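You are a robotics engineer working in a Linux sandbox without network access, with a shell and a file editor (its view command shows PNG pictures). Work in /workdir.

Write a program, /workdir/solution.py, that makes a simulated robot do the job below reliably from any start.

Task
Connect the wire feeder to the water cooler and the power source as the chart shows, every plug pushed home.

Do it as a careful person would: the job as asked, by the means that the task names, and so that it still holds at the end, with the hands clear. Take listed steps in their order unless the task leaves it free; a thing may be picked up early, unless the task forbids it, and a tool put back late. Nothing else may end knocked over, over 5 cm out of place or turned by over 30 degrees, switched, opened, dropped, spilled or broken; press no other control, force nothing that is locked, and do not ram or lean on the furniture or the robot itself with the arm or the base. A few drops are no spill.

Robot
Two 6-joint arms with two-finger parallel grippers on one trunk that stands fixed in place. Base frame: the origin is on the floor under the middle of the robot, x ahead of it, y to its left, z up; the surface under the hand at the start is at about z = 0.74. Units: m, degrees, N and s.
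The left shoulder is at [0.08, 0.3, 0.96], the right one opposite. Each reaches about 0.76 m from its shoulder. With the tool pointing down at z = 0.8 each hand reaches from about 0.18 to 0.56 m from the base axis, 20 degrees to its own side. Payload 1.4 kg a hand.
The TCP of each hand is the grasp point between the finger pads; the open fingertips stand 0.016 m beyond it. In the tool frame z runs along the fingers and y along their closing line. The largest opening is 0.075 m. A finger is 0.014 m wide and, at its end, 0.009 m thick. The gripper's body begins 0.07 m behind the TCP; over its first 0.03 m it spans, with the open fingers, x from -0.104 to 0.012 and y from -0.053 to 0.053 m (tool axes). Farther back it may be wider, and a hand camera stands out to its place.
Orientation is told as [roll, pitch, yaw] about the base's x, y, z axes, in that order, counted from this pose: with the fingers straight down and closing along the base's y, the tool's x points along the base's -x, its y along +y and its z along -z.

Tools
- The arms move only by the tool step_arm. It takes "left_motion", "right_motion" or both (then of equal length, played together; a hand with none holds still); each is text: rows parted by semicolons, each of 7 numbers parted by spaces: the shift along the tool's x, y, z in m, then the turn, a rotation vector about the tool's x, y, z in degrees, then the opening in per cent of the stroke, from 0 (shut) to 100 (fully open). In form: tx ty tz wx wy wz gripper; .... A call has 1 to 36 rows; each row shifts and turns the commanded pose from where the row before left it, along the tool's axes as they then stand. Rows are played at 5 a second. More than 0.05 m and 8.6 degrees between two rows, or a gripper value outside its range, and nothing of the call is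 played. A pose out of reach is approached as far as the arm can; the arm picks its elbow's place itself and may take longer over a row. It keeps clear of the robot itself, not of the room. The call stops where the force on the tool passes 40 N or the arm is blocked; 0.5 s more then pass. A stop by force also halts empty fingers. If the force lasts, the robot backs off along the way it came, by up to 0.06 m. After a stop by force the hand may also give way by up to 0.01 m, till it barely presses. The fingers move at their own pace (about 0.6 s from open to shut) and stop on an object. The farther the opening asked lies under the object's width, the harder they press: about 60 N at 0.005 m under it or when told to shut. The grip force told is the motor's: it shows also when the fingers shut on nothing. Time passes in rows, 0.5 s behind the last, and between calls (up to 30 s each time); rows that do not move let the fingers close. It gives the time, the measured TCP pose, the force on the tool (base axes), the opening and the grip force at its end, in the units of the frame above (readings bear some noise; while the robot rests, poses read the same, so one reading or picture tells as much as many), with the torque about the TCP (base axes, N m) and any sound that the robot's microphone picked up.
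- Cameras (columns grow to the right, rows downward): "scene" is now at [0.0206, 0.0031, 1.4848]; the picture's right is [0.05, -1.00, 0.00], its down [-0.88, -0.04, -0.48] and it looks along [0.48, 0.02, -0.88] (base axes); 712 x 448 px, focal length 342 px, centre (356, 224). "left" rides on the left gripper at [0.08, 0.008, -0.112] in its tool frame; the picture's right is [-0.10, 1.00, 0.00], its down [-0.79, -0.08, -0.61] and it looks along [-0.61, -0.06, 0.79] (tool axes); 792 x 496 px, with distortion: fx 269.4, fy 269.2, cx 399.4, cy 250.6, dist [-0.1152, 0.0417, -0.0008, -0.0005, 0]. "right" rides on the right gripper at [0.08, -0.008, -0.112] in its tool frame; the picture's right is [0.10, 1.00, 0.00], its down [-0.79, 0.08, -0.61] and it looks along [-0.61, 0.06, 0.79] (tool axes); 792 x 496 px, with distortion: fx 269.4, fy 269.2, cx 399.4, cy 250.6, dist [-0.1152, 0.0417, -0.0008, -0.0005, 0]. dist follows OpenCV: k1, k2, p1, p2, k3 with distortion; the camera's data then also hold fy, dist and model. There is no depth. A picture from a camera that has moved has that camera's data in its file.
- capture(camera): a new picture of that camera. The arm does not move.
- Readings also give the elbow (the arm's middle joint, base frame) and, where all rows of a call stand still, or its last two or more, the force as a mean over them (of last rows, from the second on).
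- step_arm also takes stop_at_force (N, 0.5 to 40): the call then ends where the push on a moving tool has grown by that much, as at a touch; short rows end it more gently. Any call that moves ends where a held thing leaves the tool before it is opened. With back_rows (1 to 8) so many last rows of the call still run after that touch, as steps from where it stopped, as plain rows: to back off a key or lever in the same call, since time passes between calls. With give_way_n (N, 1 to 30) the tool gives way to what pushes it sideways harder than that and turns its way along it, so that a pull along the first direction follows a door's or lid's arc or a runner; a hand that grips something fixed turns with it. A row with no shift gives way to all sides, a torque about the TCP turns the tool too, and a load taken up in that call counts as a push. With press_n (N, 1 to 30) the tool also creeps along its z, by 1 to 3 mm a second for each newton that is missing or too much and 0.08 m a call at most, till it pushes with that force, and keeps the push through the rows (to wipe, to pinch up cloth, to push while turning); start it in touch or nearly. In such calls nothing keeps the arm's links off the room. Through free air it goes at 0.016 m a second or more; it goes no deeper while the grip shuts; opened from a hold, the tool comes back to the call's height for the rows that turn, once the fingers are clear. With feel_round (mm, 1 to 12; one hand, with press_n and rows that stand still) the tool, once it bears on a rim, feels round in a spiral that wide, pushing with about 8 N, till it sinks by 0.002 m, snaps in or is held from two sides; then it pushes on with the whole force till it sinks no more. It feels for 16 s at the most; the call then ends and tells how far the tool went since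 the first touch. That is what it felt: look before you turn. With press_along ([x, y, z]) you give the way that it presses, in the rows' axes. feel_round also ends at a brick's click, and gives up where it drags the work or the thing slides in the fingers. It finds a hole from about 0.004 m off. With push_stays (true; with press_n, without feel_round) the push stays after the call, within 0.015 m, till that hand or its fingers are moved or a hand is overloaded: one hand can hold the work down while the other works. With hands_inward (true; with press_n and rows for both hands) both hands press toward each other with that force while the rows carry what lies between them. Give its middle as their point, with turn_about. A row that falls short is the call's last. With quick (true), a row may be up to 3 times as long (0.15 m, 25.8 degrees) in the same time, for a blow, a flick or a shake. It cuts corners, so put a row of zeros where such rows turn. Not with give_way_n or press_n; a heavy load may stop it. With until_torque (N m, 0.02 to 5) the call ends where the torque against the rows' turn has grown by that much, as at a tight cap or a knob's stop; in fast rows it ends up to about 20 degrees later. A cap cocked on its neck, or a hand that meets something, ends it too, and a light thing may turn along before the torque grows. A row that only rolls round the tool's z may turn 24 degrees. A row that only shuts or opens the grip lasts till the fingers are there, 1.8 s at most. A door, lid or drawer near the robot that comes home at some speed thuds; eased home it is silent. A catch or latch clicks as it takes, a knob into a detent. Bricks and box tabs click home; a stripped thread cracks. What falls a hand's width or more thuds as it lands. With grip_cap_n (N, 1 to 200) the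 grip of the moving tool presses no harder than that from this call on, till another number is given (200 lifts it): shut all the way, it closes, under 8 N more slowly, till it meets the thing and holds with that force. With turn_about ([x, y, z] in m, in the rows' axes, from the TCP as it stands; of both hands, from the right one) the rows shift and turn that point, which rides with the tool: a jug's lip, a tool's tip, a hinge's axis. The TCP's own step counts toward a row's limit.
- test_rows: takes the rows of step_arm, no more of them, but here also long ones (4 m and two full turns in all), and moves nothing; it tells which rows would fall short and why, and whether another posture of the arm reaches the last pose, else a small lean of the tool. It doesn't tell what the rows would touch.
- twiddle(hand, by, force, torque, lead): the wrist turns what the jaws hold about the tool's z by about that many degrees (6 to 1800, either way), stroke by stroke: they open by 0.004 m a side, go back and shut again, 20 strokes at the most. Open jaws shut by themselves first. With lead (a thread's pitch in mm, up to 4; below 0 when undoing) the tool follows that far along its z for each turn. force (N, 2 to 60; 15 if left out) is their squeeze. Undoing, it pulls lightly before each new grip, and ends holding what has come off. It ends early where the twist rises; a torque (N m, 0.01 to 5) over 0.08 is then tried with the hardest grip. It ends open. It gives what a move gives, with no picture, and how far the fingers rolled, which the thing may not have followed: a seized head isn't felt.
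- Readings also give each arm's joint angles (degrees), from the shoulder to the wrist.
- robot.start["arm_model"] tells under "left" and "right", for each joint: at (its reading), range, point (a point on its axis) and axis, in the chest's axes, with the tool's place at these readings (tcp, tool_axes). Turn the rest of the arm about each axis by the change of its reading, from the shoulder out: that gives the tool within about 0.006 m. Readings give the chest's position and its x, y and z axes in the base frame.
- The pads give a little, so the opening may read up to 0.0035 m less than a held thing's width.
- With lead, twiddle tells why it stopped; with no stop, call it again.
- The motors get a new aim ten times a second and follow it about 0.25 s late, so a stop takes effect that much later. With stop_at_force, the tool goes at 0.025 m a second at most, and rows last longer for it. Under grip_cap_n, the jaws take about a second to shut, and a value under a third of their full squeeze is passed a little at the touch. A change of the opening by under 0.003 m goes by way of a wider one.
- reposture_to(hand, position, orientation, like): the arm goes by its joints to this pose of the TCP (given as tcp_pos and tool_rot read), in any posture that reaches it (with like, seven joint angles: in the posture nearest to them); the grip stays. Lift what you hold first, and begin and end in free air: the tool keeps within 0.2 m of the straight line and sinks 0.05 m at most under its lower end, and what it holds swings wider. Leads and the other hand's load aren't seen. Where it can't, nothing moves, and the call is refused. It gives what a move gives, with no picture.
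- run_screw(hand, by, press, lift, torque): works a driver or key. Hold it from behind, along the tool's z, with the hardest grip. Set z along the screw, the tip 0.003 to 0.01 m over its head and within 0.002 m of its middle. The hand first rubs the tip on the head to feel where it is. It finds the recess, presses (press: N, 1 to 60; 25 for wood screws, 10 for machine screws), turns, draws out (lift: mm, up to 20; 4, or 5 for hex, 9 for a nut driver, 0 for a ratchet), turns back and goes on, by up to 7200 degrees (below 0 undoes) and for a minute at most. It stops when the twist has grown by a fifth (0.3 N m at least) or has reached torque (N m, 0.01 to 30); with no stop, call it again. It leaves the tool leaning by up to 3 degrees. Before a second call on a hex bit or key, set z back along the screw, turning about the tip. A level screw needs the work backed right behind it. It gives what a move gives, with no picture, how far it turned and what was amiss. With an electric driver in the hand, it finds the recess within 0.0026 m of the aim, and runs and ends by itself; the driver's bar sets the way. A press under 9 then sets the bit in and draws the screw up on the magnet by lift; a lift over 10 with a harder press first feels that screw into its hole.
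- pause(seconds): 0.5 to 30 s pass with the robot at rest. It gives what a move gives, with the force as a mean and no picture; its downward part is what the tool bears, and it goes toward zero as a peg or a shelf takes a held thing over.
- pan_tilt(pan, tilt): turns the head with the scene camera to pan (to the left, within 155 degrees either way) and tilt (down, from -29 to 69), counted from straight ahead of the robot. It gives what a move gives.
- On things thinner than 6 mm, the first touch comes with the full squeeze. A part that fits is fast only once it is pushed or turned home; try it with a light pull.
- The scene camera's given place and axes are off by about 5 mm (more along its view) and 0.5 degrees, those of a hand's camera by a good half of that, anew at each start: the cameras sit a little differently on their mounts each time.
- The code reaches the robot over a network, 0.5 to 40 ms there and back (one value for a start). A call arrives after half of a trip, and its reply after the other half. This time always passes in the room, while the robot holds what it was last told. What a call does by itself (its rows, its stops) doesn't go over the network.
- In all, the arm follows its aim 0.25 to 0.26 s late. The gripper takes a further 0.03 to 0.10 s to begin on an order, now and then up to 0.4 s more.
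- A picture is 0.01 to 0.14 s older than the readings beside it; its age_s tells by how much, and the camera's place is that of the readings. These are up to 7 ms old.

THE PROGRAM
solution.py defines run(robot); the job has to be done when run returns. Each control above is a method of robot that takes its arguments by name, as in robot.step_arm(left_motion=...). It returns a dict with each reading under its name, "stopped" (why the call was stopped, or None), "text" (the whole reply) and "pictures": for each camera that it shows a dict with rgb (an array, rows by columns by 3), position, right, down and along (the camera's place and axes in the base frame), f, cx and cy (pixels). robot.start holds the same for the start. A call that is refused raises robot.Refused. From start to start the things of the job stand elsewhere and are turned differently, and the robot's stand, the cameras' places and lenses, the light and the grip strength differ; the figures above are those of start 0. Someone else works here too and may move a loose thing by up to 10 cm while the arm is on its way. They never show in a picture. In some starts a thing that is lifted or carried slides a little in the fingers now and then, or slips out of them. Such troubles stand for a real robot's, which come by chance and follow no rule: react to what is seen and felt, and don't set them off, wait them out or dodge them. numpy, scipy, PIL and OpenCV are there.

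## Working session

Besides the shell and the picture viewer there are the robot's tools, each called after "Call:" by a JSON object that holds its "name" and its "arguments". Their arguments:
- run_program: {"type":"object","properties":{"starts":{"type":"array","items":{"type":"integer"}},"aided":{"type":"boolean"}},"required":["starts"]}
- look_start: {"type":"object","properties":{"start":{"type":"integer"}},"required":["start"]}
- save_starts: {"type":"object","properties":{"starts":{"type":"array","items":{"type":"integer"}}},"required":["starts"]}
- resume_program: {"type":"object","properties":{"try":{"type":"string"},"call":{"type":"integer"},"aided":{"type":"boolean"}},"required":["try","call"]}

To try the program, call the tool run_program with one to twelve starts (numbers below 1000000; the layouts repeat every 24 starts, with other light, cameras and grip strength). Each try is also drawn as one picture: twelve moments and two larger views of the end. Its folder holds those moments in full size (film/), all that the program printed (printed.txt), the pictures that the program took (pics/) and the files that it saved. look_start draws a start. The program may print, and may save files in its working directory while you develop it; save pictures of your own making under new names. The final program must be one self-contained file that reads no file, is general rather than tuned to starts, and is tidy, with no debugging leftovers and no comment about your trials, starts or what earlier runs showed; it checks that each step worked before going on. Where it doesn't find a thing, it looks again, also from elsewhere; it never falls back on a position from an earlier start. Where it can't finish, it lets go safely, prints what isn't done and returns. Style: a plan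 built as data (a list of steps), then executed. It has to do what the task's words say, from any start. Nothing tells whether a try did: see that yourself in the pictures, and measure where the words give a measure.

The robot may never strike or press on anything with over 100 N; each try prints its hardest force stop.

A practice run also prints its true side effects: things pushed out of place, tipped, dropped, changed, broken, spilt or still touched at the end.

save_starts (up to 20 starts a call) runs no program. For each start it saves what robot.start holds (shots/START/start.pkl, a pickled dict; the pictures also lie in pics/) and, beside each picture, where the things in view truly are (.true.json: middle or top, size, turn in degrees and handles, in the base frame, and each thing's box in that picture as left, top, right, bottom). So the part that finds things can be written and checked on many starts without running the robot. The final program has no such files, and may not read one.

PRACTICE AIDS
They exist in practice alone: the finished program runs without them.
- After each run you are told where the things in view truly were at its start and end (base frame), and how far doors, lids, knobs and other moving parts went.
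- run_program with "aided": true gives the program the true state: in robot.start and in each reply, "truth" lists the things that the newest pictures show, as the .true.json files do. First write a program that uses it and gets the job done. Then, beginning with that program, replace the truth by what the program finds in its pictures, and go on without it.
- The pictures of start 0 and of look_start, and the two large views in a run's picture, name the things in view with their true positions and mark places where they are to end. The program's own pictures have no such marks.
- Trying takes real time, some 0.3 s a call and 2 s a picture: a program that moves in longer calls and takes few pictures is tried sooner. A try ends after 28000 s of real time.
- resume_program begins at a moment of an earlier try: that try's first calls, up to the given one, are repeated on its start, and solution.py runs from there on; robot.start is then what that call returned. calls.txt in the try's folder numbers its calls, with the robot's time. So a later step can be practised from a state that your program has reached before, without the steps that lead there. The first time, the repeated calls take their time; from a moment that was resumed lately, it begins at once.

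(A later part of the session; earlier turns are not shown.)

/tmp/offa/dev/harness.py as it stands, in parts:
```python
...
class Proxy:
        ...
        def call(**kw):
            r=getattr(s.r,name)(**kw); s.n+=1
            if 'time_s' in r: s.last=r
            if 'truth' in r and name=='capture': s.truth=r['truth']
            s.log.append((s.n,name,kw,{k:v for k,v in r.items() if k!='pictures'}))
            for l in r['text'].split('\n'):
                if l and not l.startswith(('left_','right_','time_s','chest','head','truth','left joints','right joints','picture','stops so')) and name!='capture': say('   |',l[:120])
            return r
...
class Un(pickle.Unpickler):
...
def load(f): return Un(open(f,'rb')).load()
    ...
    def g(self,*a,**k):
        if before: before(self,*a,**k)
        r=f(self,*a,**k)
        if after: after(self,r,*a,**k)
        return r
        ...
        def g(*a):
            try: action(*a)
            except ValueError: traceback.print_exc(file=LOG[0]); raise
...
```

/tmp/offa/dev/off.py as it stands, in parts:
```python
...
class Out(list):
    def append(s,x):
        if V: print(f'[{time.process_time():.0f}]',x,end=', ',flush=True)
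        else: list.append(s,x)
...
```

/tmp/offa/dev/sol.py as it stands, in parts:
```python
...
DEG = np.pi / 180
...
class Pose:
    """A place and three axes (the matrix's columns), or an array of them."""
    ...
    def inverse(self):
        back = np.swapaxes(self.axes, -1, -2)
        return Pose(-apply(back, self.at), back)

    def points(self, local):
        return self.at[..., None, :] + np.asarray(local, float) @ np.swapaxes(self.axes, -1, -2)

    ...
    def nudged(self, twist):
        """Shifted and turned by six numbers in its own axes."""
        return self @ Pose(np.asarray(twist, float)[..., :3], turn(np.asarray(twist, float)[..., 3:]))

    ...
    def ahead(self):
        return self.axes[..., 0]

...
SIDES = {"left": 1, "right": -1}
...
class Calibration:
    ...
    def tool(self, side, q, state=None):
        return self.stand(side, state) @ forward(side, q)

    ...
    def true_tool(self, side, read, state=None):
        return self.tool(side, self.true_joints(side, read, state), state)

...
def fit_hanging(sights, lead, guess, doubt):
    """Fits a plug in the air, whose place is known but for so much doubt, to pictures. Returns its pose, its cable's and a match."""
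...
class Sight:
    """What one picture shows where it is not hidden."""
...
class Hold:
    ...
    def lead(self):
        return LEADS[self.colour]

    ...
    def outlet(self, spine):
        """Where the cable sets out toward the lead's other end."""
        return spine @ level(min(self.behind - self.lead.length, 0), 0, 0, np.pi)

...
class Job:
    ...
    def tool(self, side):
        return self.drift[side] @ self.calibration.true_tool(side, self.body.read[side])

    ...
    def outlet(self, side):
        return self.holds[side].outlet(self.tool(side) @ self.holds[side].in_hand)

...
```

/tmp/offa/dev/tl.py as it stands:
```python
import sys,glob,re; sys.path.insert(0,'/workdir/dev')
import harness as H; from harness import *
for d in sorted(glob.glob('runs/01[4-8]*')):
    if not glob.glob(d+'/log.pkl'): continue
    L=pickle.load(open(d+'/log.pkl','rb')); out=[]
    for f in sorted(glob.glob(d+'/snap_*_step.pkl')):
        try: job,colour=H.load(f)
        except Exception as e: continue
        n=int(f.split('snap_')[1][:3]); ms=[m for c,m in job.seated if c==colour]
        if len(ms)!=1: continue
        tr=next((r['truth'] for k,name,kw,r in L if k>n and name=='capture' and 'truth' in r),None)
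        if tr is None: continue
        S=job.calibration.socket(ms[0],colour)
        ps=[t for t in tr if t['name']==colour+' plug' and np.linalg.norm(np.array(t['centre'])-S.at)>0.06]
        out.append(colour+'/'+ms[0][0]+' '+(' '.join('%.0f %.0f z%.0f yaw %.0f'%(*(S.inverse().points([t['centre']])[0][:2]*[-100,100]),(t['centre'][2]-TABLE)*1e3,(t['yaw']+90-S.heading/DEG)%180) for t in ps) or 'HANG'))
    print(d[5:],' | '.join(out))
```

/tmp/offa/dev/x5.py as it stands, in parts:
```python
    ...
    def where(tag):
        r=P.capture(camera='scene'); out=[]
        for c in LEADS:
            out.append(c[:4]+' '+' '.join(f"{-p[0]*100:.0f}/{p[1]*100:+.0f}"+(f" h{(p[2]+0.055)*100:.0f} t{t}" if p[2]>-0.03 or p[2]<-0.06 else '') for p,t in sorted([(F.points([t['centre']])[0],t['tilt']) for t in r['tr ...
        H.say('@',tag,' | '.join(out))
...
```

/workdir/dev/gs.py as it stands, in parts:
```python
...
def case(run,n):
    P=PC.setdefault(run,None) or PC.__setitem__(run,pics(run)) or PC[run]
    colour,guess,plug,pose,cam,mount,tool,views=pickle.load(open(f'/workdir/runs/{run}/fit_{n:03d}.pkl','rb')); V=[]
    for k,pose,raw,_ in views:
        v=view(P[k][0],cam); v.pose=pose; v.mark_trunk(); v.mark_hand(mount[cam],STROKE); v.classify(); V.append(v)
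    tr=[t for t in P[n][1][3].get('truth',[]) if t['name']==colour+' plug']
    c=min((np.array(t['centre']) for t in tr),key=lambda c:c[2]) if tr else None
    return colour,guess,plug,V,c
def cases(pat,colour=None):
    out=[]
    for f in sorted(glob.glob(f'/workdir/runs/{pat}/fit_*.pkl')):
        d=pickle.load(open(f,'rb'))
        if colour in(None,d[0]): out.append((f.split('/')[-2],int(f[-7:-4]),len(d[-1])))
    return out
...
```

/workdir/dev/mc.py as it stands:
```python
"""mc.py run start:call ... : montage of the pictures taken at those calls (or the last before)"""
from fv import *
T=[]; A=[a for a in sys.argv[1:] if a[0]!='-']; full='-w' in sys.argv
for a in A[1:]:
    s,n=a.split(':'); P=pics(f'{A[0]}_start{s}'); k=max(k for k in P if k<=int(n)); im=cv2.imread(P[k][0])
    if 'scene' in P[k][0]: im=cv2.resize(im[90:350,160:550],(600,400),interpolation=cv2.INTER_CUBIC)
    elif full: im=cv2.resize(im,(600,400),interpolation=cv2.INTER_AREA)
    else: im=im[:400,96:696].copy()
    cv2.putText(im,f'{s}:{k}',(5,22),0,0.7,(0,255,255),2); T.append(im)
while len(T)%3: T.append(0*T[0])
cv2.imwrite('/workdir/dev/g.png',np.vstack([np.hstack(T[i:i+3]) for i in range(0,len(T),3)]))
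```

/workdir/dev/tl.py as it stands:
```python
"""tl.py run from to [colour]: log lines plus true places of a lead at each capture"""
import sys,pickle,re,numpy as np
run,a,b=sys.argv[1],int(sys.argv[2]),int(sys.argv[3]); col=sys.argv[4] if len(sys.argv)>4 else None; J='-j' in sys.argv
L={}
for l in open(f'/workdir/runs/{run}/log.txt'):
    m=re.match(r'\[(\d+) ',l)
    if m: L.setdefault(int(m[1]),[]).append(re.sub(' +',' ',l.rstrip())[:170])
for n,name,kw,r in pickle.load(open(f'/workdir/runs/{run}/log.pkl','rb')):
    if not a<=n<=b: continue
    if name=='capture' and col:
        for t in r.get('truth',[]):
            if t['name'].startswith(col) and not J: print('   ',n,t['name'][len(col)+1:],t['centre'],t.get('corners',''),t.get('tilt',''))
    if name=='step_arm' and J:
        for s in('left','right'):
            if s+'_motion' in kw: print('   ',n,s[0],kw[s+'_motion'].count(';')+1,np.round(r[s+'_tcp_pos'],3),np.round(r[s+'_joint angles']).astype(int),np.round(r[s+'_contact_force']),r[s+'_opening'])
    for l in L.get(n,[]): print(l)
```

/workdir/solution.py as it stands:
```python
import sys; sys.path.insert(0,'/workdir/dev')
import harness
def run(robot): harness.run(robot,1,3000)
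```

```bash
cd /workdir; python3 dev/tl.py 030_start10 612 651 blue -j; python3 dev/tl.py 030_start20 64 73 blue -j
```

```text
[612 1147s] fit 3 m0.73 moved [-8.9 1.6 9.8] [0.3 0.3] tilt 0.4 b-0.1 TTT T(-1 0.1 -0.2) tilt 1
    613 r 3 [ 0.36  -0.077  0.935] [ 14  15   0 115  42  49 101] [ 0.  0. -1.] 0.0749
    614 r 2 [ 0.359 -0.074  0.935] [ 15  15   0 115  42  49 102] [ 2. -0.  0.] 0.0749
    615 r 2 [ 0.359 -0.074  0.936] [ 15  15   0 115  42  49 102] [ 2. -1. -1.] 0.0749
    616 r 2 [ 0.358 -0.074  0.936] [ 15  15   0 115  43  49 102] [-1. -0.  0.] 0.016
[616 1154s] shut 0.016
[617 1154s] rise -2.2
[617 1154s] taken 0.016 [0.7 0. 0.2]
[617 1154s] carry L 16/+24@30 h42 dip-60 r-30 R 16/-10@-45 h42 dip-40 r60
    618 l 19 [0.385 0.154 1.166] [ 44 -22   0 150 -68 136   0] [  4. -12.   5.] 0.0159
    618 r 19 [ 0.364 -0.141  1.135] [ 44 -36   0 148 -32 133  28] [-3. 12. -2.] 0.016
[618 1159s] !! Setback: the right arm fell short
[618 1159s] letgo R
[618 1159s] carry L 16/+24@30 h42 dip-60 r-30 R 16/-10@-45 h42 dip-40 r60
    619 l 4 [0.381 0.159 1.163] [ 44 -24   0 150 -67 136  -2] [ 10. -22.   8.] 0.0159
    619 r 4 [ 0.366 -0.142  1.138] [ 44 -35   0 149 -36 134  26] [-7. 24. -8.] 0.016
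[619 1161s] carry L 13/-3@-15 h64 dip-75 R 12/-2@-0 h22 dip60 r75
    620 l 16 [ 0.498 -0.119  1.188] [ 58  38   0  70 -43 138 -56] [-2.  3. -0.] 0.0159
    620 r 16 [ 0.427 -0.145  0.981] [  4   4   0 121  22  54  93] [-2. -0. -1.] 0.016
[620 1168s] !! Setback: the left arm fell short
[620 1168s] letgo R
[620 1168s] carry L 16/+24@30 h42 dip-60 r-30 R 16/-10@-45 h42 dip-40 r60
    621 l 18 [0.38  0.154 1.167] [ 44 -24   0 150 -68 136  -1] [  3. -12.   4.] 0.0159
    621 r 18 [ 0.366 -0.142  1.135] [ 43 -36   0 148 -32 132  30] [-1. 11. -4.] 0.016
[621 1172s] !! Setback: the left arm fell short
[621 1172s] letgo R
[621 1172s] carry L 16/+24@45 h42 dip-40 r-60 R 16/-10@-45 h42 dip-40 r60
    622 l 4 [0.382 0.173 1.151] [ 40 -33   0 148 -41 137  30] [  6. -15.   4.] 0.0159
    622 r 4 [ 0.366 -0.161  1.15 ] [ 44 -35   0 148 -39 138  24] [-4. 14. -5.] 0.016
[622 1174s] carry L 12/-2@-0 h64 dip-75 R 12/-3@-15 h22 dip60 r60
    623 l 15 [ 0.473 -0.12   1.237] [ 60  34   0  69 -43 139 -50] [-1.  3.  0.] 0.0158
    623 r 15 [ 0.415 -0.13   0.971] [  8   6   0 114  34  61  88] [ 2. -1. -0.] 0.016
[623 1180s] !! Setback: the left arm fell short
[623 1180s] letgo R
[623 1180s] carry L 16/+24@45 h42 dip-40 r-60 R 16/-10@-45 h42 dip-40 r60
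    624 l 17 [0.384 0.17  1.136] [ 39 -34   0 148 -36 134  28] [ 2. -2.  0.] 0.0159
    624 r 17 [ 0.367 -0.171  1.149] [ 43 -37   0 148 -35 140  28] [ 0.  0. -0.] 0.0159
[624 1184s] carry L 13/-3@-15 h64 dip-75 R 12/-3@-15 h22 dip60 r60
    625 l 15 [ 0.426 -0.097  1.37 ] [ 63  29   0  56 -41 137 -50] [-1.  2. -4.] 0.0159
    625 r 15 [ 0.404 -0.099  0.957] [ 13  12   0 109  39  61  82] [ 1. -0. -0.] 0.016
    626 r 2 [ 0.403 -0.099  0.957] [ 13  12   0 109  39  61  82] [ 0. -0.  0.] 0.0749
    627 r 3 [ 0.413 -0.164  0.971] [  2  13   0 103  50  58  69] [-2.  0. -1.] 0.0749
[627 1193s] take R
    628 r 7 [ 0.368 -0.189  0.968] [-10  24   0 111  66  29  67] [ 0. -0.  0.] 0.0749
[629 1195s] fit 1 m0.81 moved [-3.3 6.8 2.8] [-0.6 3.1] tilt 3.0 b-1.4 T(-8 0.5 5.9) tilt 4
[631 1198s] fit 1 m0.82 moved [-6.2 6.6 5.2] [-2. 3.] tilt 3.5 b-0.4 T(-5 0.6 3.6) tilt 4
    632 r 3 [ 0.416 -0.167  0.964] [ -4  25   0 102  58  37  81] [-3.  0. -1.] 0.0749
    634 r 4 [ 0.326 -0.165  0.96 ] [ -5   8   0 125  54  38  80] [ 1.  0. -0.] 0.0749
    636 r 3 [ 0.37  -0.138  0.946] [  2  14   0 117  46  44  91] [-2. -1.  0.] 0.0749
[637 1204s] fit 3 m0.72 moved [-3.9 0.6 3.7] [-0.7 -0.6] tilt 3.4 b-1.2 TTT T(-1 0.0 -0.1) tilt 4
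    638 r 3 [ 0.376 -0.095  0.938] [ 12  14   0 115  42  52 103] [-3.  0. -1.] 0.0749
    639 r 2 [ 0.374 -0.097  0.939] [ 12  13   0 115  43  52 103] [ 2.  1. -1.] 0.0749
    640 r 2 [ 0.373 -0.098  0.938] [ 11  13   0 115  43  52 103] [ 3. -1. -1.] 0.0749
    641 r 2 [ 0.372 -0.098  0.938] [ 11  13   0 115  43  52 102] [-1.  0. -1.] 0.0158
[641 1210s] shut 0.0158
[642 1210s] rise -0.8
[642 1210s] taken 0.0158 [-0.3 0. -1.4]
[642 1210s] carry L 16/+24@30 h42 dip-60 r-30 R 16/-10@-45 h42 dip-40 r60
    643 l 18 [0.381 0.158 1.164] [ 44 -23   0 151 -70 135  -1] [  4. -13.   4.] 0.0159
    643 r 18 [ 0.365 -0.141  1.135] [ 44 -35   0 148 -34 134  28] [-2. 12. -3.] 0.0158
[643 1216s] !! Setback: the right arm fell short
[643 1216s] letgo R
[643 1216s] carry L 16/+24@30 h42 dip-60 r-30 R 16/-10@-45 h42 dip-40 r60
    644 l 4 [0.381 0.16  1.164] [ 44 -25   0 150 -66 136  -2] [  8. -22.   7.] 0.0158
    644 r 4 [ 0.363 -0.146  1.137] [ 44 -36   0 149 -35 134  27] [-4. 22. -9.] 0.0158
[644 1218s] carry L 15/-5@-90 h64 dip-75 r105 R 14/-2@-15 h21 dip75 r60
    645 l 21 [ 0.498 -0.063  1.199] [ 54  30   0  88 -60 132 -69] [ 2. -2.  1.] 0.0159
    645 r 21 [ 0.424 -0.153  1.017] [ 11  -6   0 116  29  79  76] [ 2. -0. -1.] 0.0158
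[645 1225s] | stopped in row 16 (left hand): the arm was blocked (arm near the other arm); the commanded pose is now the measured one
[645 1225s] !! Setback: a move was stopped in row 16 (left hand): the arm was blocked (arm near the other arm); the commanded pose is now the measured one
[645 1225s] letgo R
[645 1225s] carry L 16/+24@30 h42 dip-60 r-30 R 16/-10@-45 h42 dip-40 r60
    646 l 11 [0.384 0.158 1.164] [ 43 -24   0 150 -66 135   0] [  5. -12.   4.] 0.0159
    646 r 11 [ 0.365 -0.139  1.137] [ 44 -36   0 148 -33 131  29] [-3. 12. -4.] 0.0158
[646 1228s] !! Setback: the right arm fell short
[646 1228s] letgo R
[646 1228s] carry L 16/+24@30 h42 dip-60 r-30 R 16/-10@-45 h42 dip-40 r60
    647 l 3 [0.379 0.16  1.162] [ 44 -25   0 151 -67 136  -2] [  8. -21.   8.] 0.0159
    647 r 3 [ 0.367 -0.143  1.137] [ 44 -35   0 149 -36 133  26] [-11.  21. -12.] 0.0158
[647 1230s] carry L 12/-2@-0 h64 dip-75 R 14/-2@-0 h21 dip75 r75
    648 l 17 [ 0.502 -0.116  1.19 ] [ 58  40   0  68 -45 140 -55] [-1.  2. -2.] 0.0158
    648 r 17 [ 0.412 -0.142  0.977] [  3   8   0 115  36  49  95] [ 1. -0. -1.] 0.0158
[648 1236s] !! Setback: the left arm fell short
[648 1236s] letgo R
[648 1236s] carry L 16/+24@30 h42 dip-60 r-30 R 16/-10@-45 h42 dip-40 r60
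    649 l 17 [0.38  0.157 1.165] [ 44 -24   0 151 -68 135   0] [  4. -15.   4.] 0.0159
    649 r 17 [ 0.365 -0.141  1.137] [ 43 -36   0 148 -31 131  30] [-3. 10. -2.] 0.0158
[649 1241s] !! Setback: the right arm fell short
[649 1241s] letgo R
[649 1241s] carry L 16/+24@30 h42 dip-60 r-30 R 16/-10@-45 h42 dip-40 r60
    650 l 4 [0.383 0.161 1.162] [ 43 -24   0 150 -66 136  -2] [  7. -20.   7.] 0.0159
    650 r 4 [ 0.366 -0.144  1.138] [ 44 -35   0 149 -36 133  26] [-7. 20. -8.] 0.0158
[650 1243s] carry L 12/-2@-0 h64 dip-75 R 12/-2@-0 h22 dip60 r75
    651 l 15 [ 0.503 -0.115  1.192] [ 58  40   0  68 -44 140 -55] [-2.  3.  0.] 0.0158
    651 r 15 [ 0.428 -0.146  0.982] [  3   4   0 121  22  55  93] [-2. -1. -2.] 0.0158
[651 1249s] !! Setback: the left arm fell short
[651 1249s] letgo R
[651 1249s] carry L 16/+24@45 h42 dip-40 r-60 R 16/-10@-45 h42 dip-40 r60
    64 r 4 [ 0.319 -0.     0.964] [ 28   9   0 120  29  45 116] [0. 0. 1.] 0.0752
    65 r 2 [ 0.318 -0.001  0.964] [ 28   9   0 120  30  46 116] [ 1.  0. -0.] 0.0752
    66 r 2 [ 0.318 -0.002  0.965] [ 28   9   0 120  30  46 116] [ 1.  1. -0.] 0.0752
    67 r 2 [ 0.318 -0.002  0.966] [ 28   9   0 120  30  46 115] [-2. -1. -0.] 0.0244
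[67 126s] shut 0.0244
[68 126s] rise 0.6
[68 126s] taken 0.0244 [ 0.7 0. -0.8]
[68 126s] carry L 17/+25@45 h42 r-45 R 16/-12@-45 h42 r45
    69 l 14 [0.324 0.177 1.159] [ 40 -31   0 106  54 131  88] [0. 1. 1.] 0.0244
    69 r 14 [ 0.312 -0.19   1.157] [ 41 -31   0 104  60 134  84] [ 1. -1. -0.] 0.0244
[69 130s] carry L 9/-11@0 h6 R 21/-46@-79 h7
    70 l 13 [ 0.399 -0.185  0.821] [ 62  62   0  52  38 128  57] [-1.  5. -0.] 0.0244
    70 r 13 [ 0.289 -0.51   0.807] [-31   7   0 152 -15 120  35] [-2. -0. -1.] 0.0244
[70 133s] !! Setback: the right arm fell short
[70 133s] letgo L
[70 133s] carry L 17/+25@45 h42 r-45 R 16/-12@-45 h42 r45
    71 l 17 [0.316 0.183 1.16 ] [ 40 -31   0 104  59 131  90] [1. 0. 1.] 0.0244
    71 r 17 [ 0.311 -0.191  1.163] [ 41 -32   0 104  59 134  83] [ 0. -2. -4.] 0.0244
[71 138s] carry R 14/+9@-30 h68 dip-75 r45 L 16/+12@45 h22 dip75
    72 l 12 [0.338 0.053 0.97 ] [22 18  0 97 64 57 85] [-2.  2.  0.] 0.0244
    72 r 12 [0.335 0.007 1.447] [ 68   5   0  76 -50 138 -38] [ 0. -5. -6.] 0.0243
    73 l 2 [0.338 0.054 0.969] [22 18  0 97 64 58 84] [0. 0. 1.] 0.0746
```

```bash
cd /workdir; ls runs/030_start10/film runs/030_start2/film runs/030_start20/film; cd dev; python3 mc.py -w 030 10:617 10:642 10:629 20:606 20:610 2:776
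```

```text
runs/030_start10/film:
00_0s.png
01_48s.png
02_134s.png
03_214s.png
04_338s.png
05_507s.png
06_783s.png
07_922s.png
08_1054s.png
09_1254s.png
10_1579s.png
11_1675s.png

runs/030_start2/film:
00_0s.png
01_45s.png
02_126s.png
03_197s.png
04_313s.png
05_596s.png
06_739s.png
07_1020s.png
08_1098s.png
09_1301s.png
10_1550s.png
11_1614s.png

runs/030_start20/film:
00_0s.png
01_96s.png
02_239s.png
03_540s.png
04_811s.png
05_1035s.png
06_1186s.png
07_1201s.png
08_1213s.png
09_1370s.png
10_1507s.png
11_1616s.png
```

View /workdir/dev/g.png

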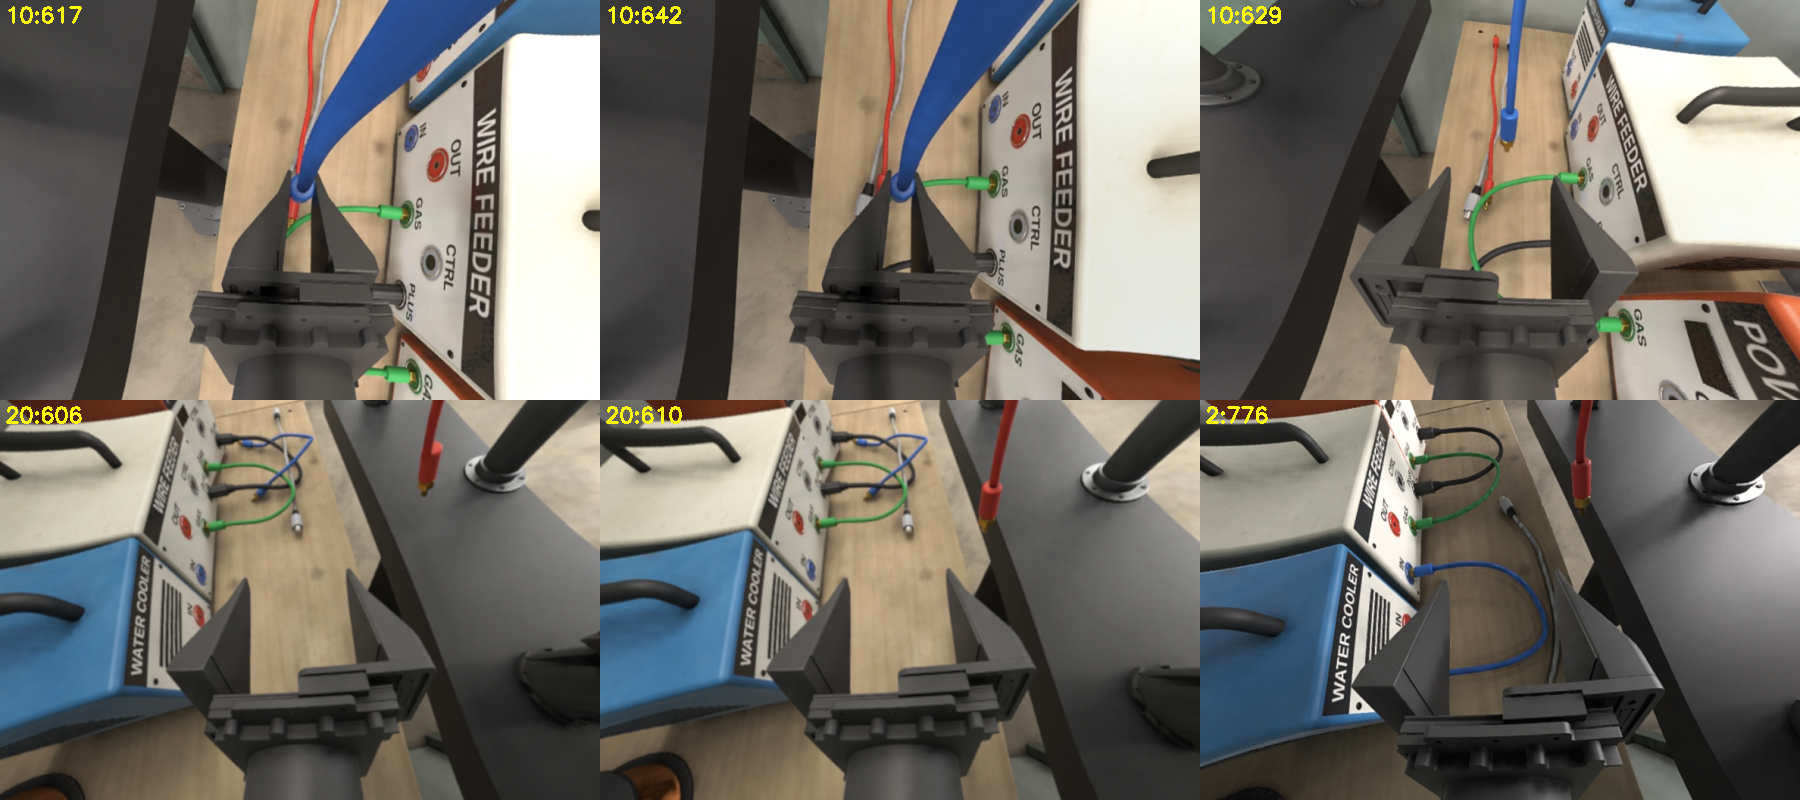

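```bash
cd /workdir; python3 dev/tl.py 030_start2 778 800 red | grep -v hose | grep -v "^\[" | awk '{printf "%s ",$0} NR%2==0{print ""}'; python3 dev/tl.py 030_start20 612 630 red | grep -v hose | grep -v "^\[" | awk '{printf "%s ",$0} NR%2==0{print ""}'; python3 - <<'E'
import cv2,numpy as np
T=[cv2.imread(f'runs/030_start{f}') for f in('10/film/09_1254s.png','20/film/09_1370s.png','20/film/07_1201s.png','20/film/05_1035s.png')]
print(T[0].shape); T=[cv2.resize(t,(900,900*t.shape[0]//t.shape[1])) for t in T]
cv2.imwrite('dev/g.png',np.vstack([np.hstack(T[:2]),np.hstack(T[2:])]))
E
```

```text
    781 plug [0.221, 0.048, 0.938]  16     781 plug [0.342, 0.04, 1.41]  164 
    786 plug [0.221, 0.046, 0.942]  16     786 plug [0.347, 0.049, 1.411]  163 
    790 plug [0.193, 0.04, 0.942]  17     790 plug [0.329, 0.051, 1.409]  164 
    794 plug [0.224, 0.04, 0.943]  15     794 plug [0.347, 0.045, 1.412]  163 
    796 plug [0.219, 0.041, 0.943]  16     796 plug [0.347, 0.045, 1.412]  163 
    614 plug [0.22, 0.1, 0.936]  3     614 plug [0.331, 0.094, 1.409]  166 
    618 plug [0.227, 0.111, 0.934]  5     618 plug [0.344, 0.078, 1.407]  165 
    622 plug [0.217, 0.102, 0.934]  4     622 plug [0.332, 0.094, 1.406]  165 
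    626 plug [0.215, 0.109, 0.937]  8     626 plug [0.349, 0.086, 1.407]  165 
    628 plug [0.218, 0.11, 0.937]  7     628 plug [0.349, 0.086, 1.407]  165 
(400, 640, 3)
```

View /workdir/dev/g.png

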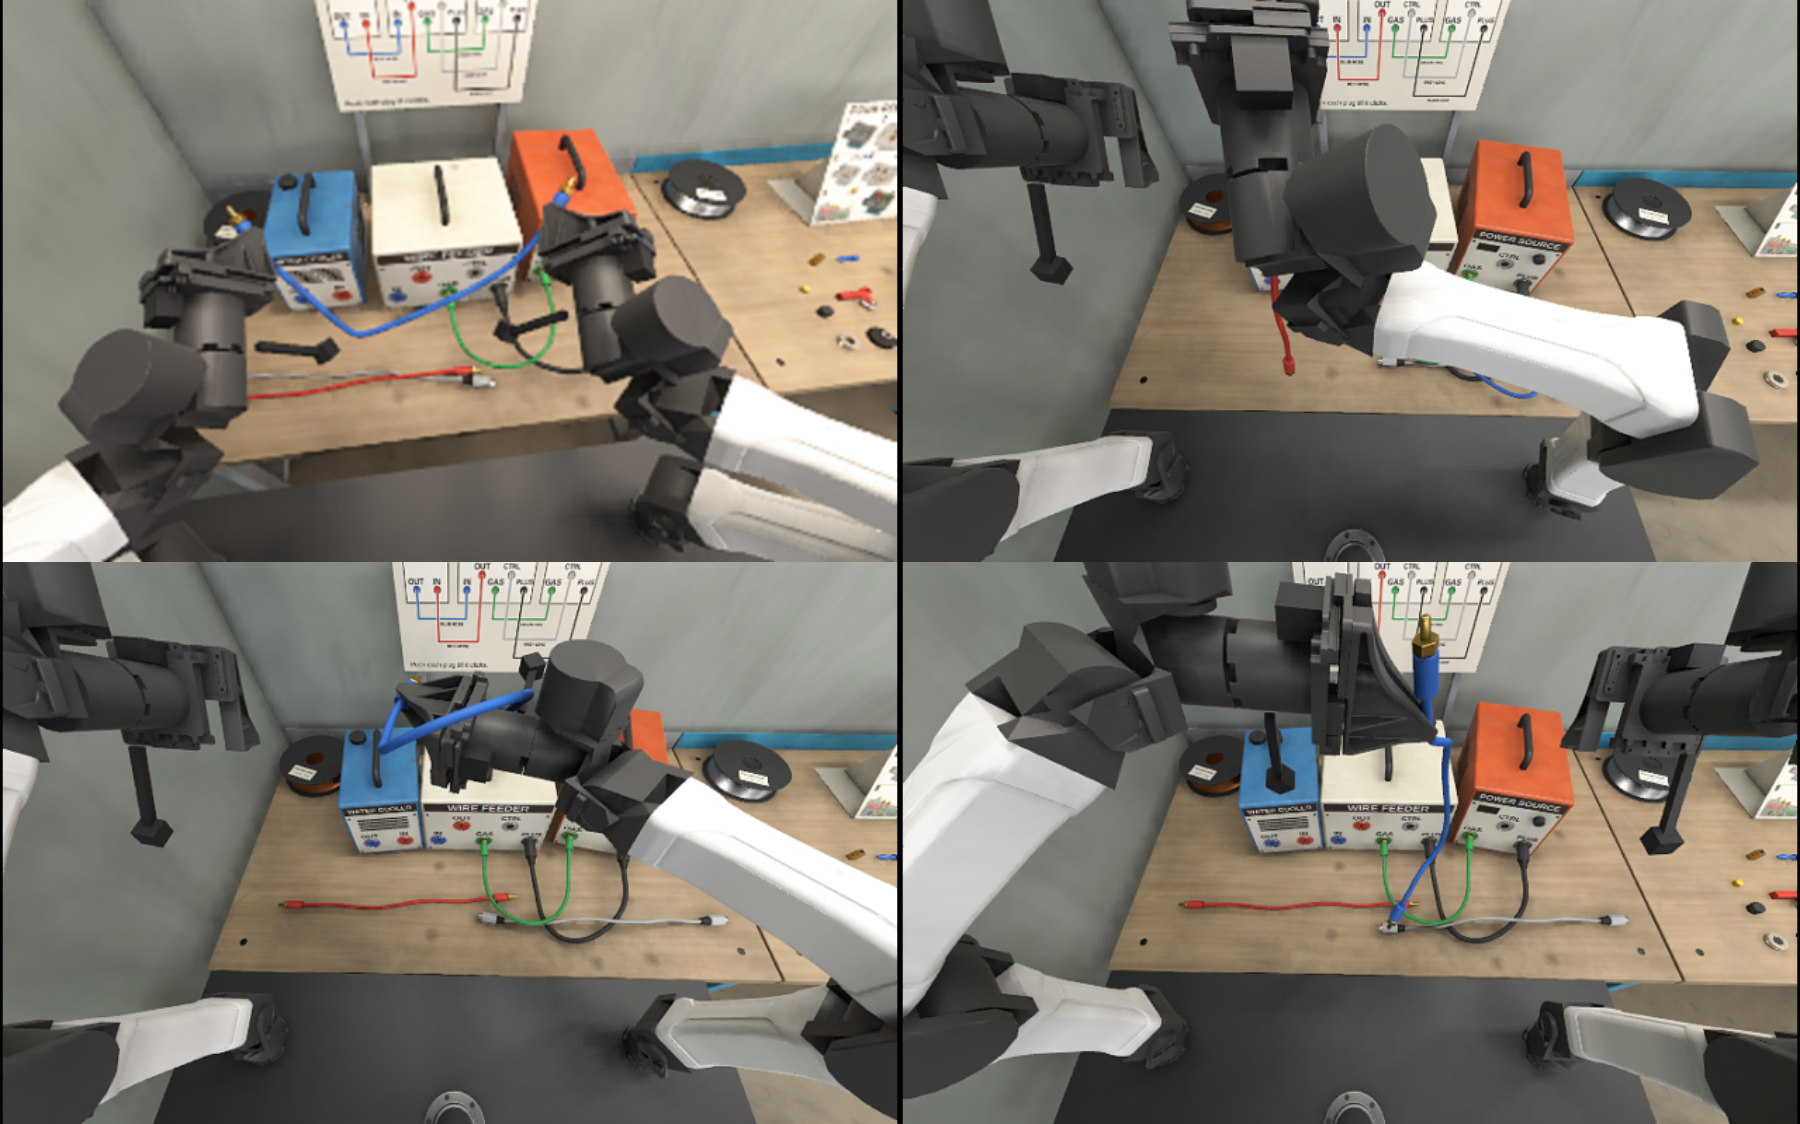

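```bash
cd /workdir/dev; python3 mc.py -w 030 20:595 20:600 2:765 10:782 22:669 4:832; cd ..; python3 dev/tl.py 030_start20 600 606 red -j;  python3 dev/tl.py 030_start2 765 771 red -j; python3 dev/sm.py 030_start10 750 800 -c;python3 dev/sm.py 030_start22 640 690 -c; python3 dev/sm.py 030_start4 800 860 -c; python3 dev/sm.py 030_start5 820 880 -c
```

```text
[600 1275s] rise 0.2
[600 1275s] taken 0.016 [ 0.4 0. -0.4]
[600 1275s] letgo L
[600 1275s] carry L 17/+25@60 h42 r-45 R 17/-11@-45 h42 r45
    601 l 20 [0.309 0.186 1.165] [ 24 -31   0 100  63 104  90] [-0.  0. -0.] 0.0162
    601 r 20 [ 0.31  -0.181  1.162] [ 44 -30   0 104  60 135  87] [0. 1. 2.] 0.016
[601 1281s] carry R 17/+16@-0 h64 dip-75 L 18/+20@75 h19 dip60
    602 l 12 [0.311 0.14  0.948] [  3  10   0 119  60  48  80] [-3. -0.  3.] 0.0162
    602 r 12 [0.318 0.088 1.394] [ 75  14   0  74 -55 140 -45] [ 2.  2. -4.] 0.016
    603 l 2 [0.312 0.143 0.942] [  3  10   0 119  59  49  80] [-1.  0. -1.] 0.0749
    604 l 3 [0.327 0.204 0.976] [ -8  13   0 108  76  52  65] [-3. -1. -1.] 0.0749
[604 1289s] take L
    605 l 5 [0.315 0.21  0.97 ] [-16  20   0 118  77  33  54] [-1. -3.  1.] 0.0749
[606 1291s] fit 1 m0.00 moved [ 4.5 59.1 84.7] [-0. 0.] tilt 0.2 b0.0 T(-42 78.2 -101.0) tilt 15
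[606 1291s] !! Setback: the plug does not hang where it should
[765 1375s] rise -1.2
[765 1375s] taken 0.0161 [-0.6 0. 0.8]
[765 1375s] letgo L
[765 1375s] carry L 18/+27@91 h42 r-60 R 18/-5@-44 h42 r45
    766 l 16 [0.292 0.138 1.156] [ 65 -22   0 103  57 135 -45] [-4. -6.  2.] 0.007
    766 r 16 [ 0.316 -0.172  1.165] [ 46 -27   0 101  64 138 100] [ 6.  5. -2.] 0.0161
[766 1380s] carry R 18/+19@61 h64 dip-75 r-60 L 21/+19@136 h24 dip60 r15
    767 l 19 [0.272 0.108 1.004] [ 28 -38   0 144  17  62 -13] [-1. -1.  2.] 0.007
    767 r 19 [0.307 0.09  1.364] [ 76  12   0  85 -61 137 -57] [ 1. -1. -4.] 0.0161
    768 l 2 [0.272 0.108 1.004] [ 28 -38   0 144  17  62 -13] [ 0. -1.  1.] 0.0748
    769 l 3 [0.233 0.142 1.025] [ 20 -48   0 140  35  54 -16] [ 0. -2.  1.] 0.0748
[769 1392s] take L
    770 l 22 [0.301 0.166 0.958] [ -7  18   0 124  66  29  56] [-0. -0.  0.] 0.0748
[771 1397s] fit 1 m0.00 moved [ 7.5 71.7 46.1] [ 0. -0.] tilt 0.1 b0.0 T(-46 8.3 -104.7) tilt 12
[771 1397s] !! Setback: the plug does not hang where it should
##### 030_start10 ok x1
red 1421s: [757] L~c 17/+48@92 s28 flip m3 0.78 hoist >L 24/+54@120 h53 r-105 >L 6/+3@30 h64 dip-40 r-135 takeR765.. (m0.79) ^-1.4 letgo >L 16/+26@75 h43 dip-40 r-45 R 16/-10@-45 h42 dip-40 r60 >R 14/+13@60 h64 dip-75 r-75 L 17/+15@120 h19 dip60 r-15 takeL783... (m0.69) ^-0.6 >R 16/-10@-45 h42 dip-40 r60 L 16/+24@30 h42 dip-60 r-30
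##### 030_start22
red 1214s: [643] L~c 25/+35@95 s80 m0 0.73 hoist >L 26/+42@95 h56 dip-60 r-60 >L 21/-13@35 h61 dip-75 r-75 takeR651.. (m0.52) ^0.6 letgo >L 23/+11@65 h42 dip-40 r-60 R 22/-21@-10 h42 r45 >R 21/+1@-10 h64 dip-75 r45 L 22/+6@65 h26 dip30 r-15 takeL670..... (m0.43) ^-1.6 >R 22/-22@-10 h42 r45 L 23/+12@35 h42 r-45
##### 030_start4 high17 !!803 the fingers did not close on it alone; [807] L~c 7/+40@71 s164 m-14 0.72 high5 hoist >L 16/+43@30 h47 dip-60 r-45 >L 20/+4@75 h53 dip-75 r-150 takeR815.. (m0.77) ^-0.6 letgo >L 18/+20@75 h42 dip-20 r-45 R 18/-5@-45 h42 r45 >R 14/+18@15 h64 dip-75 L 14/+21@60 h34 dip45 r-30 takeL833..... (m0.70) ^-3.6 >R 18/-10@-45 h42 r45 L 17/+25@45 h42 dip-40 r-60 >R 8/+5@-0 h12 L 17/+38@70 h7 pushRf857
##### 030_start5
red 1611s: [822] R~f 24/-46@-95 s28 m3 0.64 hoist >R 26/-52@-120 h53 r75 >R 19/+14@-120 h67 dip-75 takeL831.... (m0.65) ^-0.4 letgo >R 17/-13@-60 h42 dip-20 r45 L 18/+24@45 h42 r-45 >L 17/-1@15 h64 dip-75 r-30 R 18/-8@-75 h21 dip45 r15 takeR854...... (m0.74) ^-0.6 >L 18/+24@45 h42 r-45 R 18/-10@-45 h42 r45 >R 8/+6@-0 h12 L 18/+38@70 h7 pushRf880
```

View /workdir/dev/g.png

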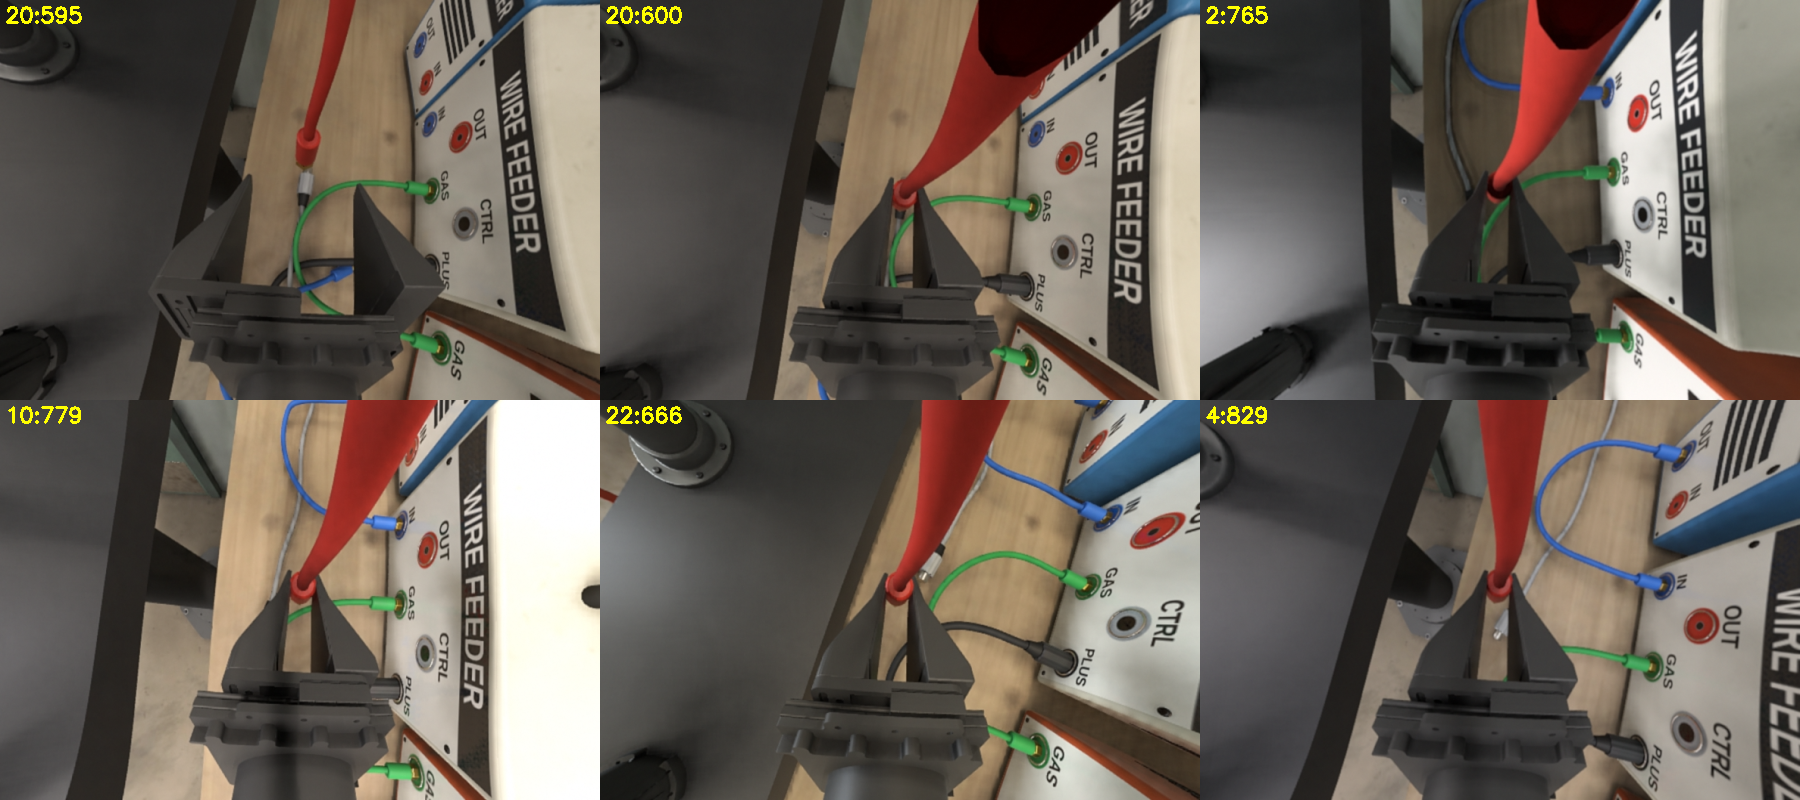

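```bash
cd /workdir/dev; cat > hk.py <<'E'
"""hk.py run start:call...: where a quasi-static cable passes each hand's camera along a logged two-hand move"""
from fv import *
import harness as H
from scipy.optimize import minimize
N=22
def rod(a,b,L,x0=None):
    h=L/N; EI=0.105**3*0.8
    if x0 is None:
        t=np.linspace(0,1,N+1)[:,None]; arm=0.75*(L-0.7*np.linalg.norm(a.at-b.at))
        x0=(a.at+t*t*(3-2*t)*(b.at-a.at)+3*t*(1-t)*arm*((1-t)*a.ahead+t*b.ahead))[1:-1]
    def f(x):
        p=np.vstack([a.at-h*a.ahead,a.at,x.reshape(-1,3),b.at,b.at-h*b.ahead]); g=np.zeros_like(p)
        c=p[2:]-2*p[1:-1]+p[:-2]; k=np.ones((len(c),1))*EI/h**3; k[[0,-1]]*=2; E=0.5*(k*c*c).sum(); g[2:]+=k*c; g[1:-1]-=2*k*c; g[:-2]+=k*c
        d=np.diff(p[1:-1],axis=0); l=np.linalg.norm(d,axis=1); K=3000; E+=0.5*K*((l-h)**2).sum(); u=K*((l-h)/l)[:,None]*d; g[2:-1]+=u; g[1:-2]-=u
        E+=h*p[2:-2,2].sum(); g[2:-2,2]+=h
        return E*1e3,g[2:-2].ravel()*1e3
    r=minimize(f,x0.ravel(),jac=True,method='L-BFGS-B',options=dict(maxiter=1500,ftol=1e-13)); x=r.x.reshape(-1,3)
    return np.vstack([a.at,x,b.at]),x
def rows(read,text):
    out=[read]
    for r in text.split(';'):
        v=np.array(r.split(),float); out.append(out[-1].nudged(np.r_[v[:3],v[3:6]*DEG]))
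    return out
def rd(r,side): return Pose(np.array(r[side+'_tcp_pos']),Rotation.from_euler('xyz',r[side+'_tool_rot'],degrees=True).as_matrix()@np.diag([-1.,1,-1]))
def passing(hold,tool,p):
    s=tool@hold.in_hand; q=s.inverse().points(p); c=s.inverse().points(tool.points([(0.085,0,-0.118)]))[0]
    if c[0]>0 or c[2]>0.05: return None
    i=np.argmax(q[:,0]<c[0])
    if i==0: return (99,-99)
    w=(c[0]-q[i-1,0])/(q[i,0]-q[i-1,0]); return tuple(np.rint((q[i-1]+w*(q[i]-q[i-1])-c)[1:]*1e3).astype(int))
if __name__=='__main__':
  for a in sys.argv[2:]:
    s,n=a.split(':'); n=int(n); d=f'/workdir/runs/{sys.argv[1]}_start{s}'; log=pickle.load(open(d+'/log.pkl','rb'))
    job,_=H.load([f for f in sorted(glob.glob(d+'/snap_*step.pkl')) if int(f.split('snap_')[1][:3])<n][-1]); x=None; out={s:[] for s in SIDES}
    for k in (n,n+1):
        prev=[l for l in log if l[0]<k and 'left_tcp_pos' in l[3]][-1][3]; kw=[l for l in log if l[0]==k][0][2]
        if 'left_motion' not in kw or 'right_motion' not in kw: continue
        R={s:[job.calibration.true_tool(s,t) for t in rows(rd(prev,s),kw[s+'_motion'])] for s in SIDES}
        for i in range(len(R['left'])):
            o=[job.holds[s].outlet(R[s][i]@job.holds[s].in_hand) for s in SIDES]; p,x=rod(*o,job.cable,x)
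            if i%2==0:
                for s,pp in zip(SIDES,(p,p[::-1])):
                    r=passing(job.holds[s],R[s][i],pp)
                    if r: out[s].append('%d,%d'%r)
        for s in SIDES: out[s].append('|')
    print(a,job.holds['left'].colour)
    for s in SIDES:
        if len(out[s])>2: print('   ',s[0],' '.join(out[s]))
E
python3 hk.py 030 20:601 2:766 10:618 10:643 10:780 22:667 4:830 10:594 10:800 22:690
```

```text
20:601 red
    r 8,-11 -45,-75 -47,-90 -42,-100 -58,-115 -92,-126 -114,-119 -138,-126 -120,-133 -74,-126 -46,-121 | -41,-121 -76,-104 -98,-74 -99,-42 -78,-20 -46,-21 -24,-30 |
2:766 red
    r -11,-37 -42,-33 -53,-32 -56,-33 -54,-47 -54,-68 138,-109 14,-169 -18,-156 | -46,-151 -81,-136 -99,-107 -92,-84 -84,-65 -73,-53 -61,-50 -41,-59 -10,-63 -2,-49 |
10:618 blue
    l 1,-41 32,-8 48,-8 53,-16 48,-26 36,-33 19,-38 -1,-43 -30,-46 -81,-50 | -6,-45 -48,-51 -81,-50 |
    r 4,-17 -28,-65 -19,-92 -6,-113 9,-130 11,-140 -10,-133 -18,-112 -9,-91 15,-75 | 13,-90 13,-80 15,-75 |
10:643 blue
    l 7,-27 32,-13 44,-14 46,-21 39,-30 26,-36 8,-41 -15,-45 -51,-49 -81,-50 | -8,-46 -49,-51 -81,-50 |
    r -18,-40 -29,-75 -22,-97 -12,-116 -4,-130 -10,-134 -21,-120 -17,-99 1,-82 15,-75 | 13,-87 13,-79 15,-75 |
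10:780 red
    r 3,-22 -14,-13 -7,-10 7,-1 29,16 99,-99 99,-99 99,-99 99,-99 99,-99 -18,-93 4,-77 | 6,-77 -25,-63 -47,-55 -62,-50 -70,-48 -67,-50 -49,-53 -18,-51 3,-43 |
22:667 red
    r 4,-23 -35,-76 -4,-120 103,-115 99,-99 99,-99 99,-99 99,-99 | 99,-99 99,-99 99,-99 -54,-76 -45,-45 -30,-33 -28,-22 -28,-16 -27,-15 |
4:830 red
    r 6,-9 -44,-17 -43,-51 -31,-73 -5,-92 97,-75 110,-100 50,-129 -3,-125 | 3,-122 1,-122 -30,-100 -54,-64 -60,-40 -57,-24 -47,-14 -33,-17 -21,-24 |
10:594 blue
    l -7,-76 32,-60 57,-49 71,-40 68,-37 44,-40 23,-43 |
10:800 red
    r 35,-26 38,-36 40,-47 43,-60 48,-76 54,-101 39,-144 -12,-159 -32,-165 106,-196 156,-149 99,-99 55,-37 80,-42 |
22:690 red
    r -22,-38 -23,-49 -29,-51 -39,-40 -49,-45 -67,-73 99,-99 99,-99 99,-99 |
```

```bash
cd /workdir/dev; cat > ga.py <<'E'
"""hanging 3-view fits: errors against truth for evidence variants"""
from gs import *
import multiprocessing as mp
def aloft(v,mode):
    s=Sight(v); L=dict(v.looks)
    if mode:
        vague=1-np.max([L[k] for k in('wood','red','green','blue','brass')],0); disc=cv2.getStructuringElement(cv2.MORPH_ELLIPSE,(11,11))
        for k in('red','green','blue'): L[k]=np.maximum(L[k],(0.7 if mode==1 else 1)*np.minimum(vague+L[k],cv2.dilate(L[k],disc)))
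        L['light']=L['neutral']; L['dark']=np.maximum(L['dark'],0.7*L['neutral'])
        s.evidence={k:np.where(v.robot>0,np.float32(0),x-0.5) for k,x in L.items()}
    return s
def one(a):
    run,n,_=a; colour,guess,plug,V,c=case(run,n); lead=LEADS[colour]; out=[]
    for mode in (0,1,2):
        p,cab,m=fit_hanging([aloft(v,mode) for v in V],lead,guess,0.025); out.append(np.r_[(c-p.at+p.ahead*lead.length/2)@p.axes*1e3,m,np.arccos(-p.ahead[2])/DEG])
    return run,n,colour,V[0].camera,np.array(out)
if __name__=='__main__':
    C=[c for c in cases('030*') if c[2]==3]; g=[c for c in cases('030*','grey') if c[2]==3]; C=[c for c in C if c not in g]+g[::3]
    R=mp.Pool(2).map(one,C); pickle.dump(R,open('ga.pkl','wb')); np.set_printoptions(precision=1,suppress=True,linewidth=200)
    for grp in (('black',),('grey',),('green','red','blue')):
        for cam in SIDES:
            A=np.array([r[4] for r in R if r[2] in grp and r[3]==cam])
            if len(A): print(grp[0],cam,len(A),*[f'| mean {A[:,k,:3].mean(0)} sd {A[:,k,:3].std(0)} m {A[:,k,3].min():.2f}/{np.median(A[:,k,3]):.2f}' for k in range(3)])
E
time OMP_NUM_THREADS=1 python3 ga.py
```

```text
black left 7 | mean [-1.7 -0.2  1.6] sd [1.8 1.3 2.3] m 0.61/0.81 | mean [-2.  -0.3  1.7] sd [1.4 1.3 2. ] m 0.58/0.81 | mean [-2.8 -0.1  1.8] sd [1.6 1.2 2.2] m 0.59/0.82
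black right 6 | mean [-2.   0.   1.2] sd [5.3 1.3 2.5] m 0.44/0.85 | mean [-1.4  0.4  1.5] sd [2.4 1.1 2.6] m 0.58/0.85 | mean [-1.7  0.4  1.9] sd [1.7 1.3 2.6] m 0.61/0.87
grey right 22 | mean [-0.5 -0.1 -0.4] sd [2.6 1.6 1.6] m 0.17/0.49 | mean [ 0.4  0.1 -0.8] sd [2.8 1.4 1.5] m 0.66/0.81 | mean [-0.3  0.  -0.7] sd [2.4 1.5 1.6] m 0.64/0.82
green left 17 | mean [-1.1  0.7  1.8] sd [1.3 1.3 1.5] m 0.21/0.68 | mean [0.6 0.7 0.8] sd [1.6 1.3 1.5] m 0.31/0.77 | mean [1.2 0.7 0.4] sd [1.4 1.2 1.3] m 0.33/0.87
green right 20 | mean [-0.3 -0.4  0.3] sd [2.4 1.4 1.4] m 0.54/0.76 | mean [ 1.5 -0.3 -0.9] sd [2.2 1.4 1.4] m 0.59/0.84 | mean [ 2.  -0.2 -1.5] sd [2.7 1.4 1.8] m 0.63/0.90
real	4m31.668s
user	8m15.722s
sys	0m24.053s
```

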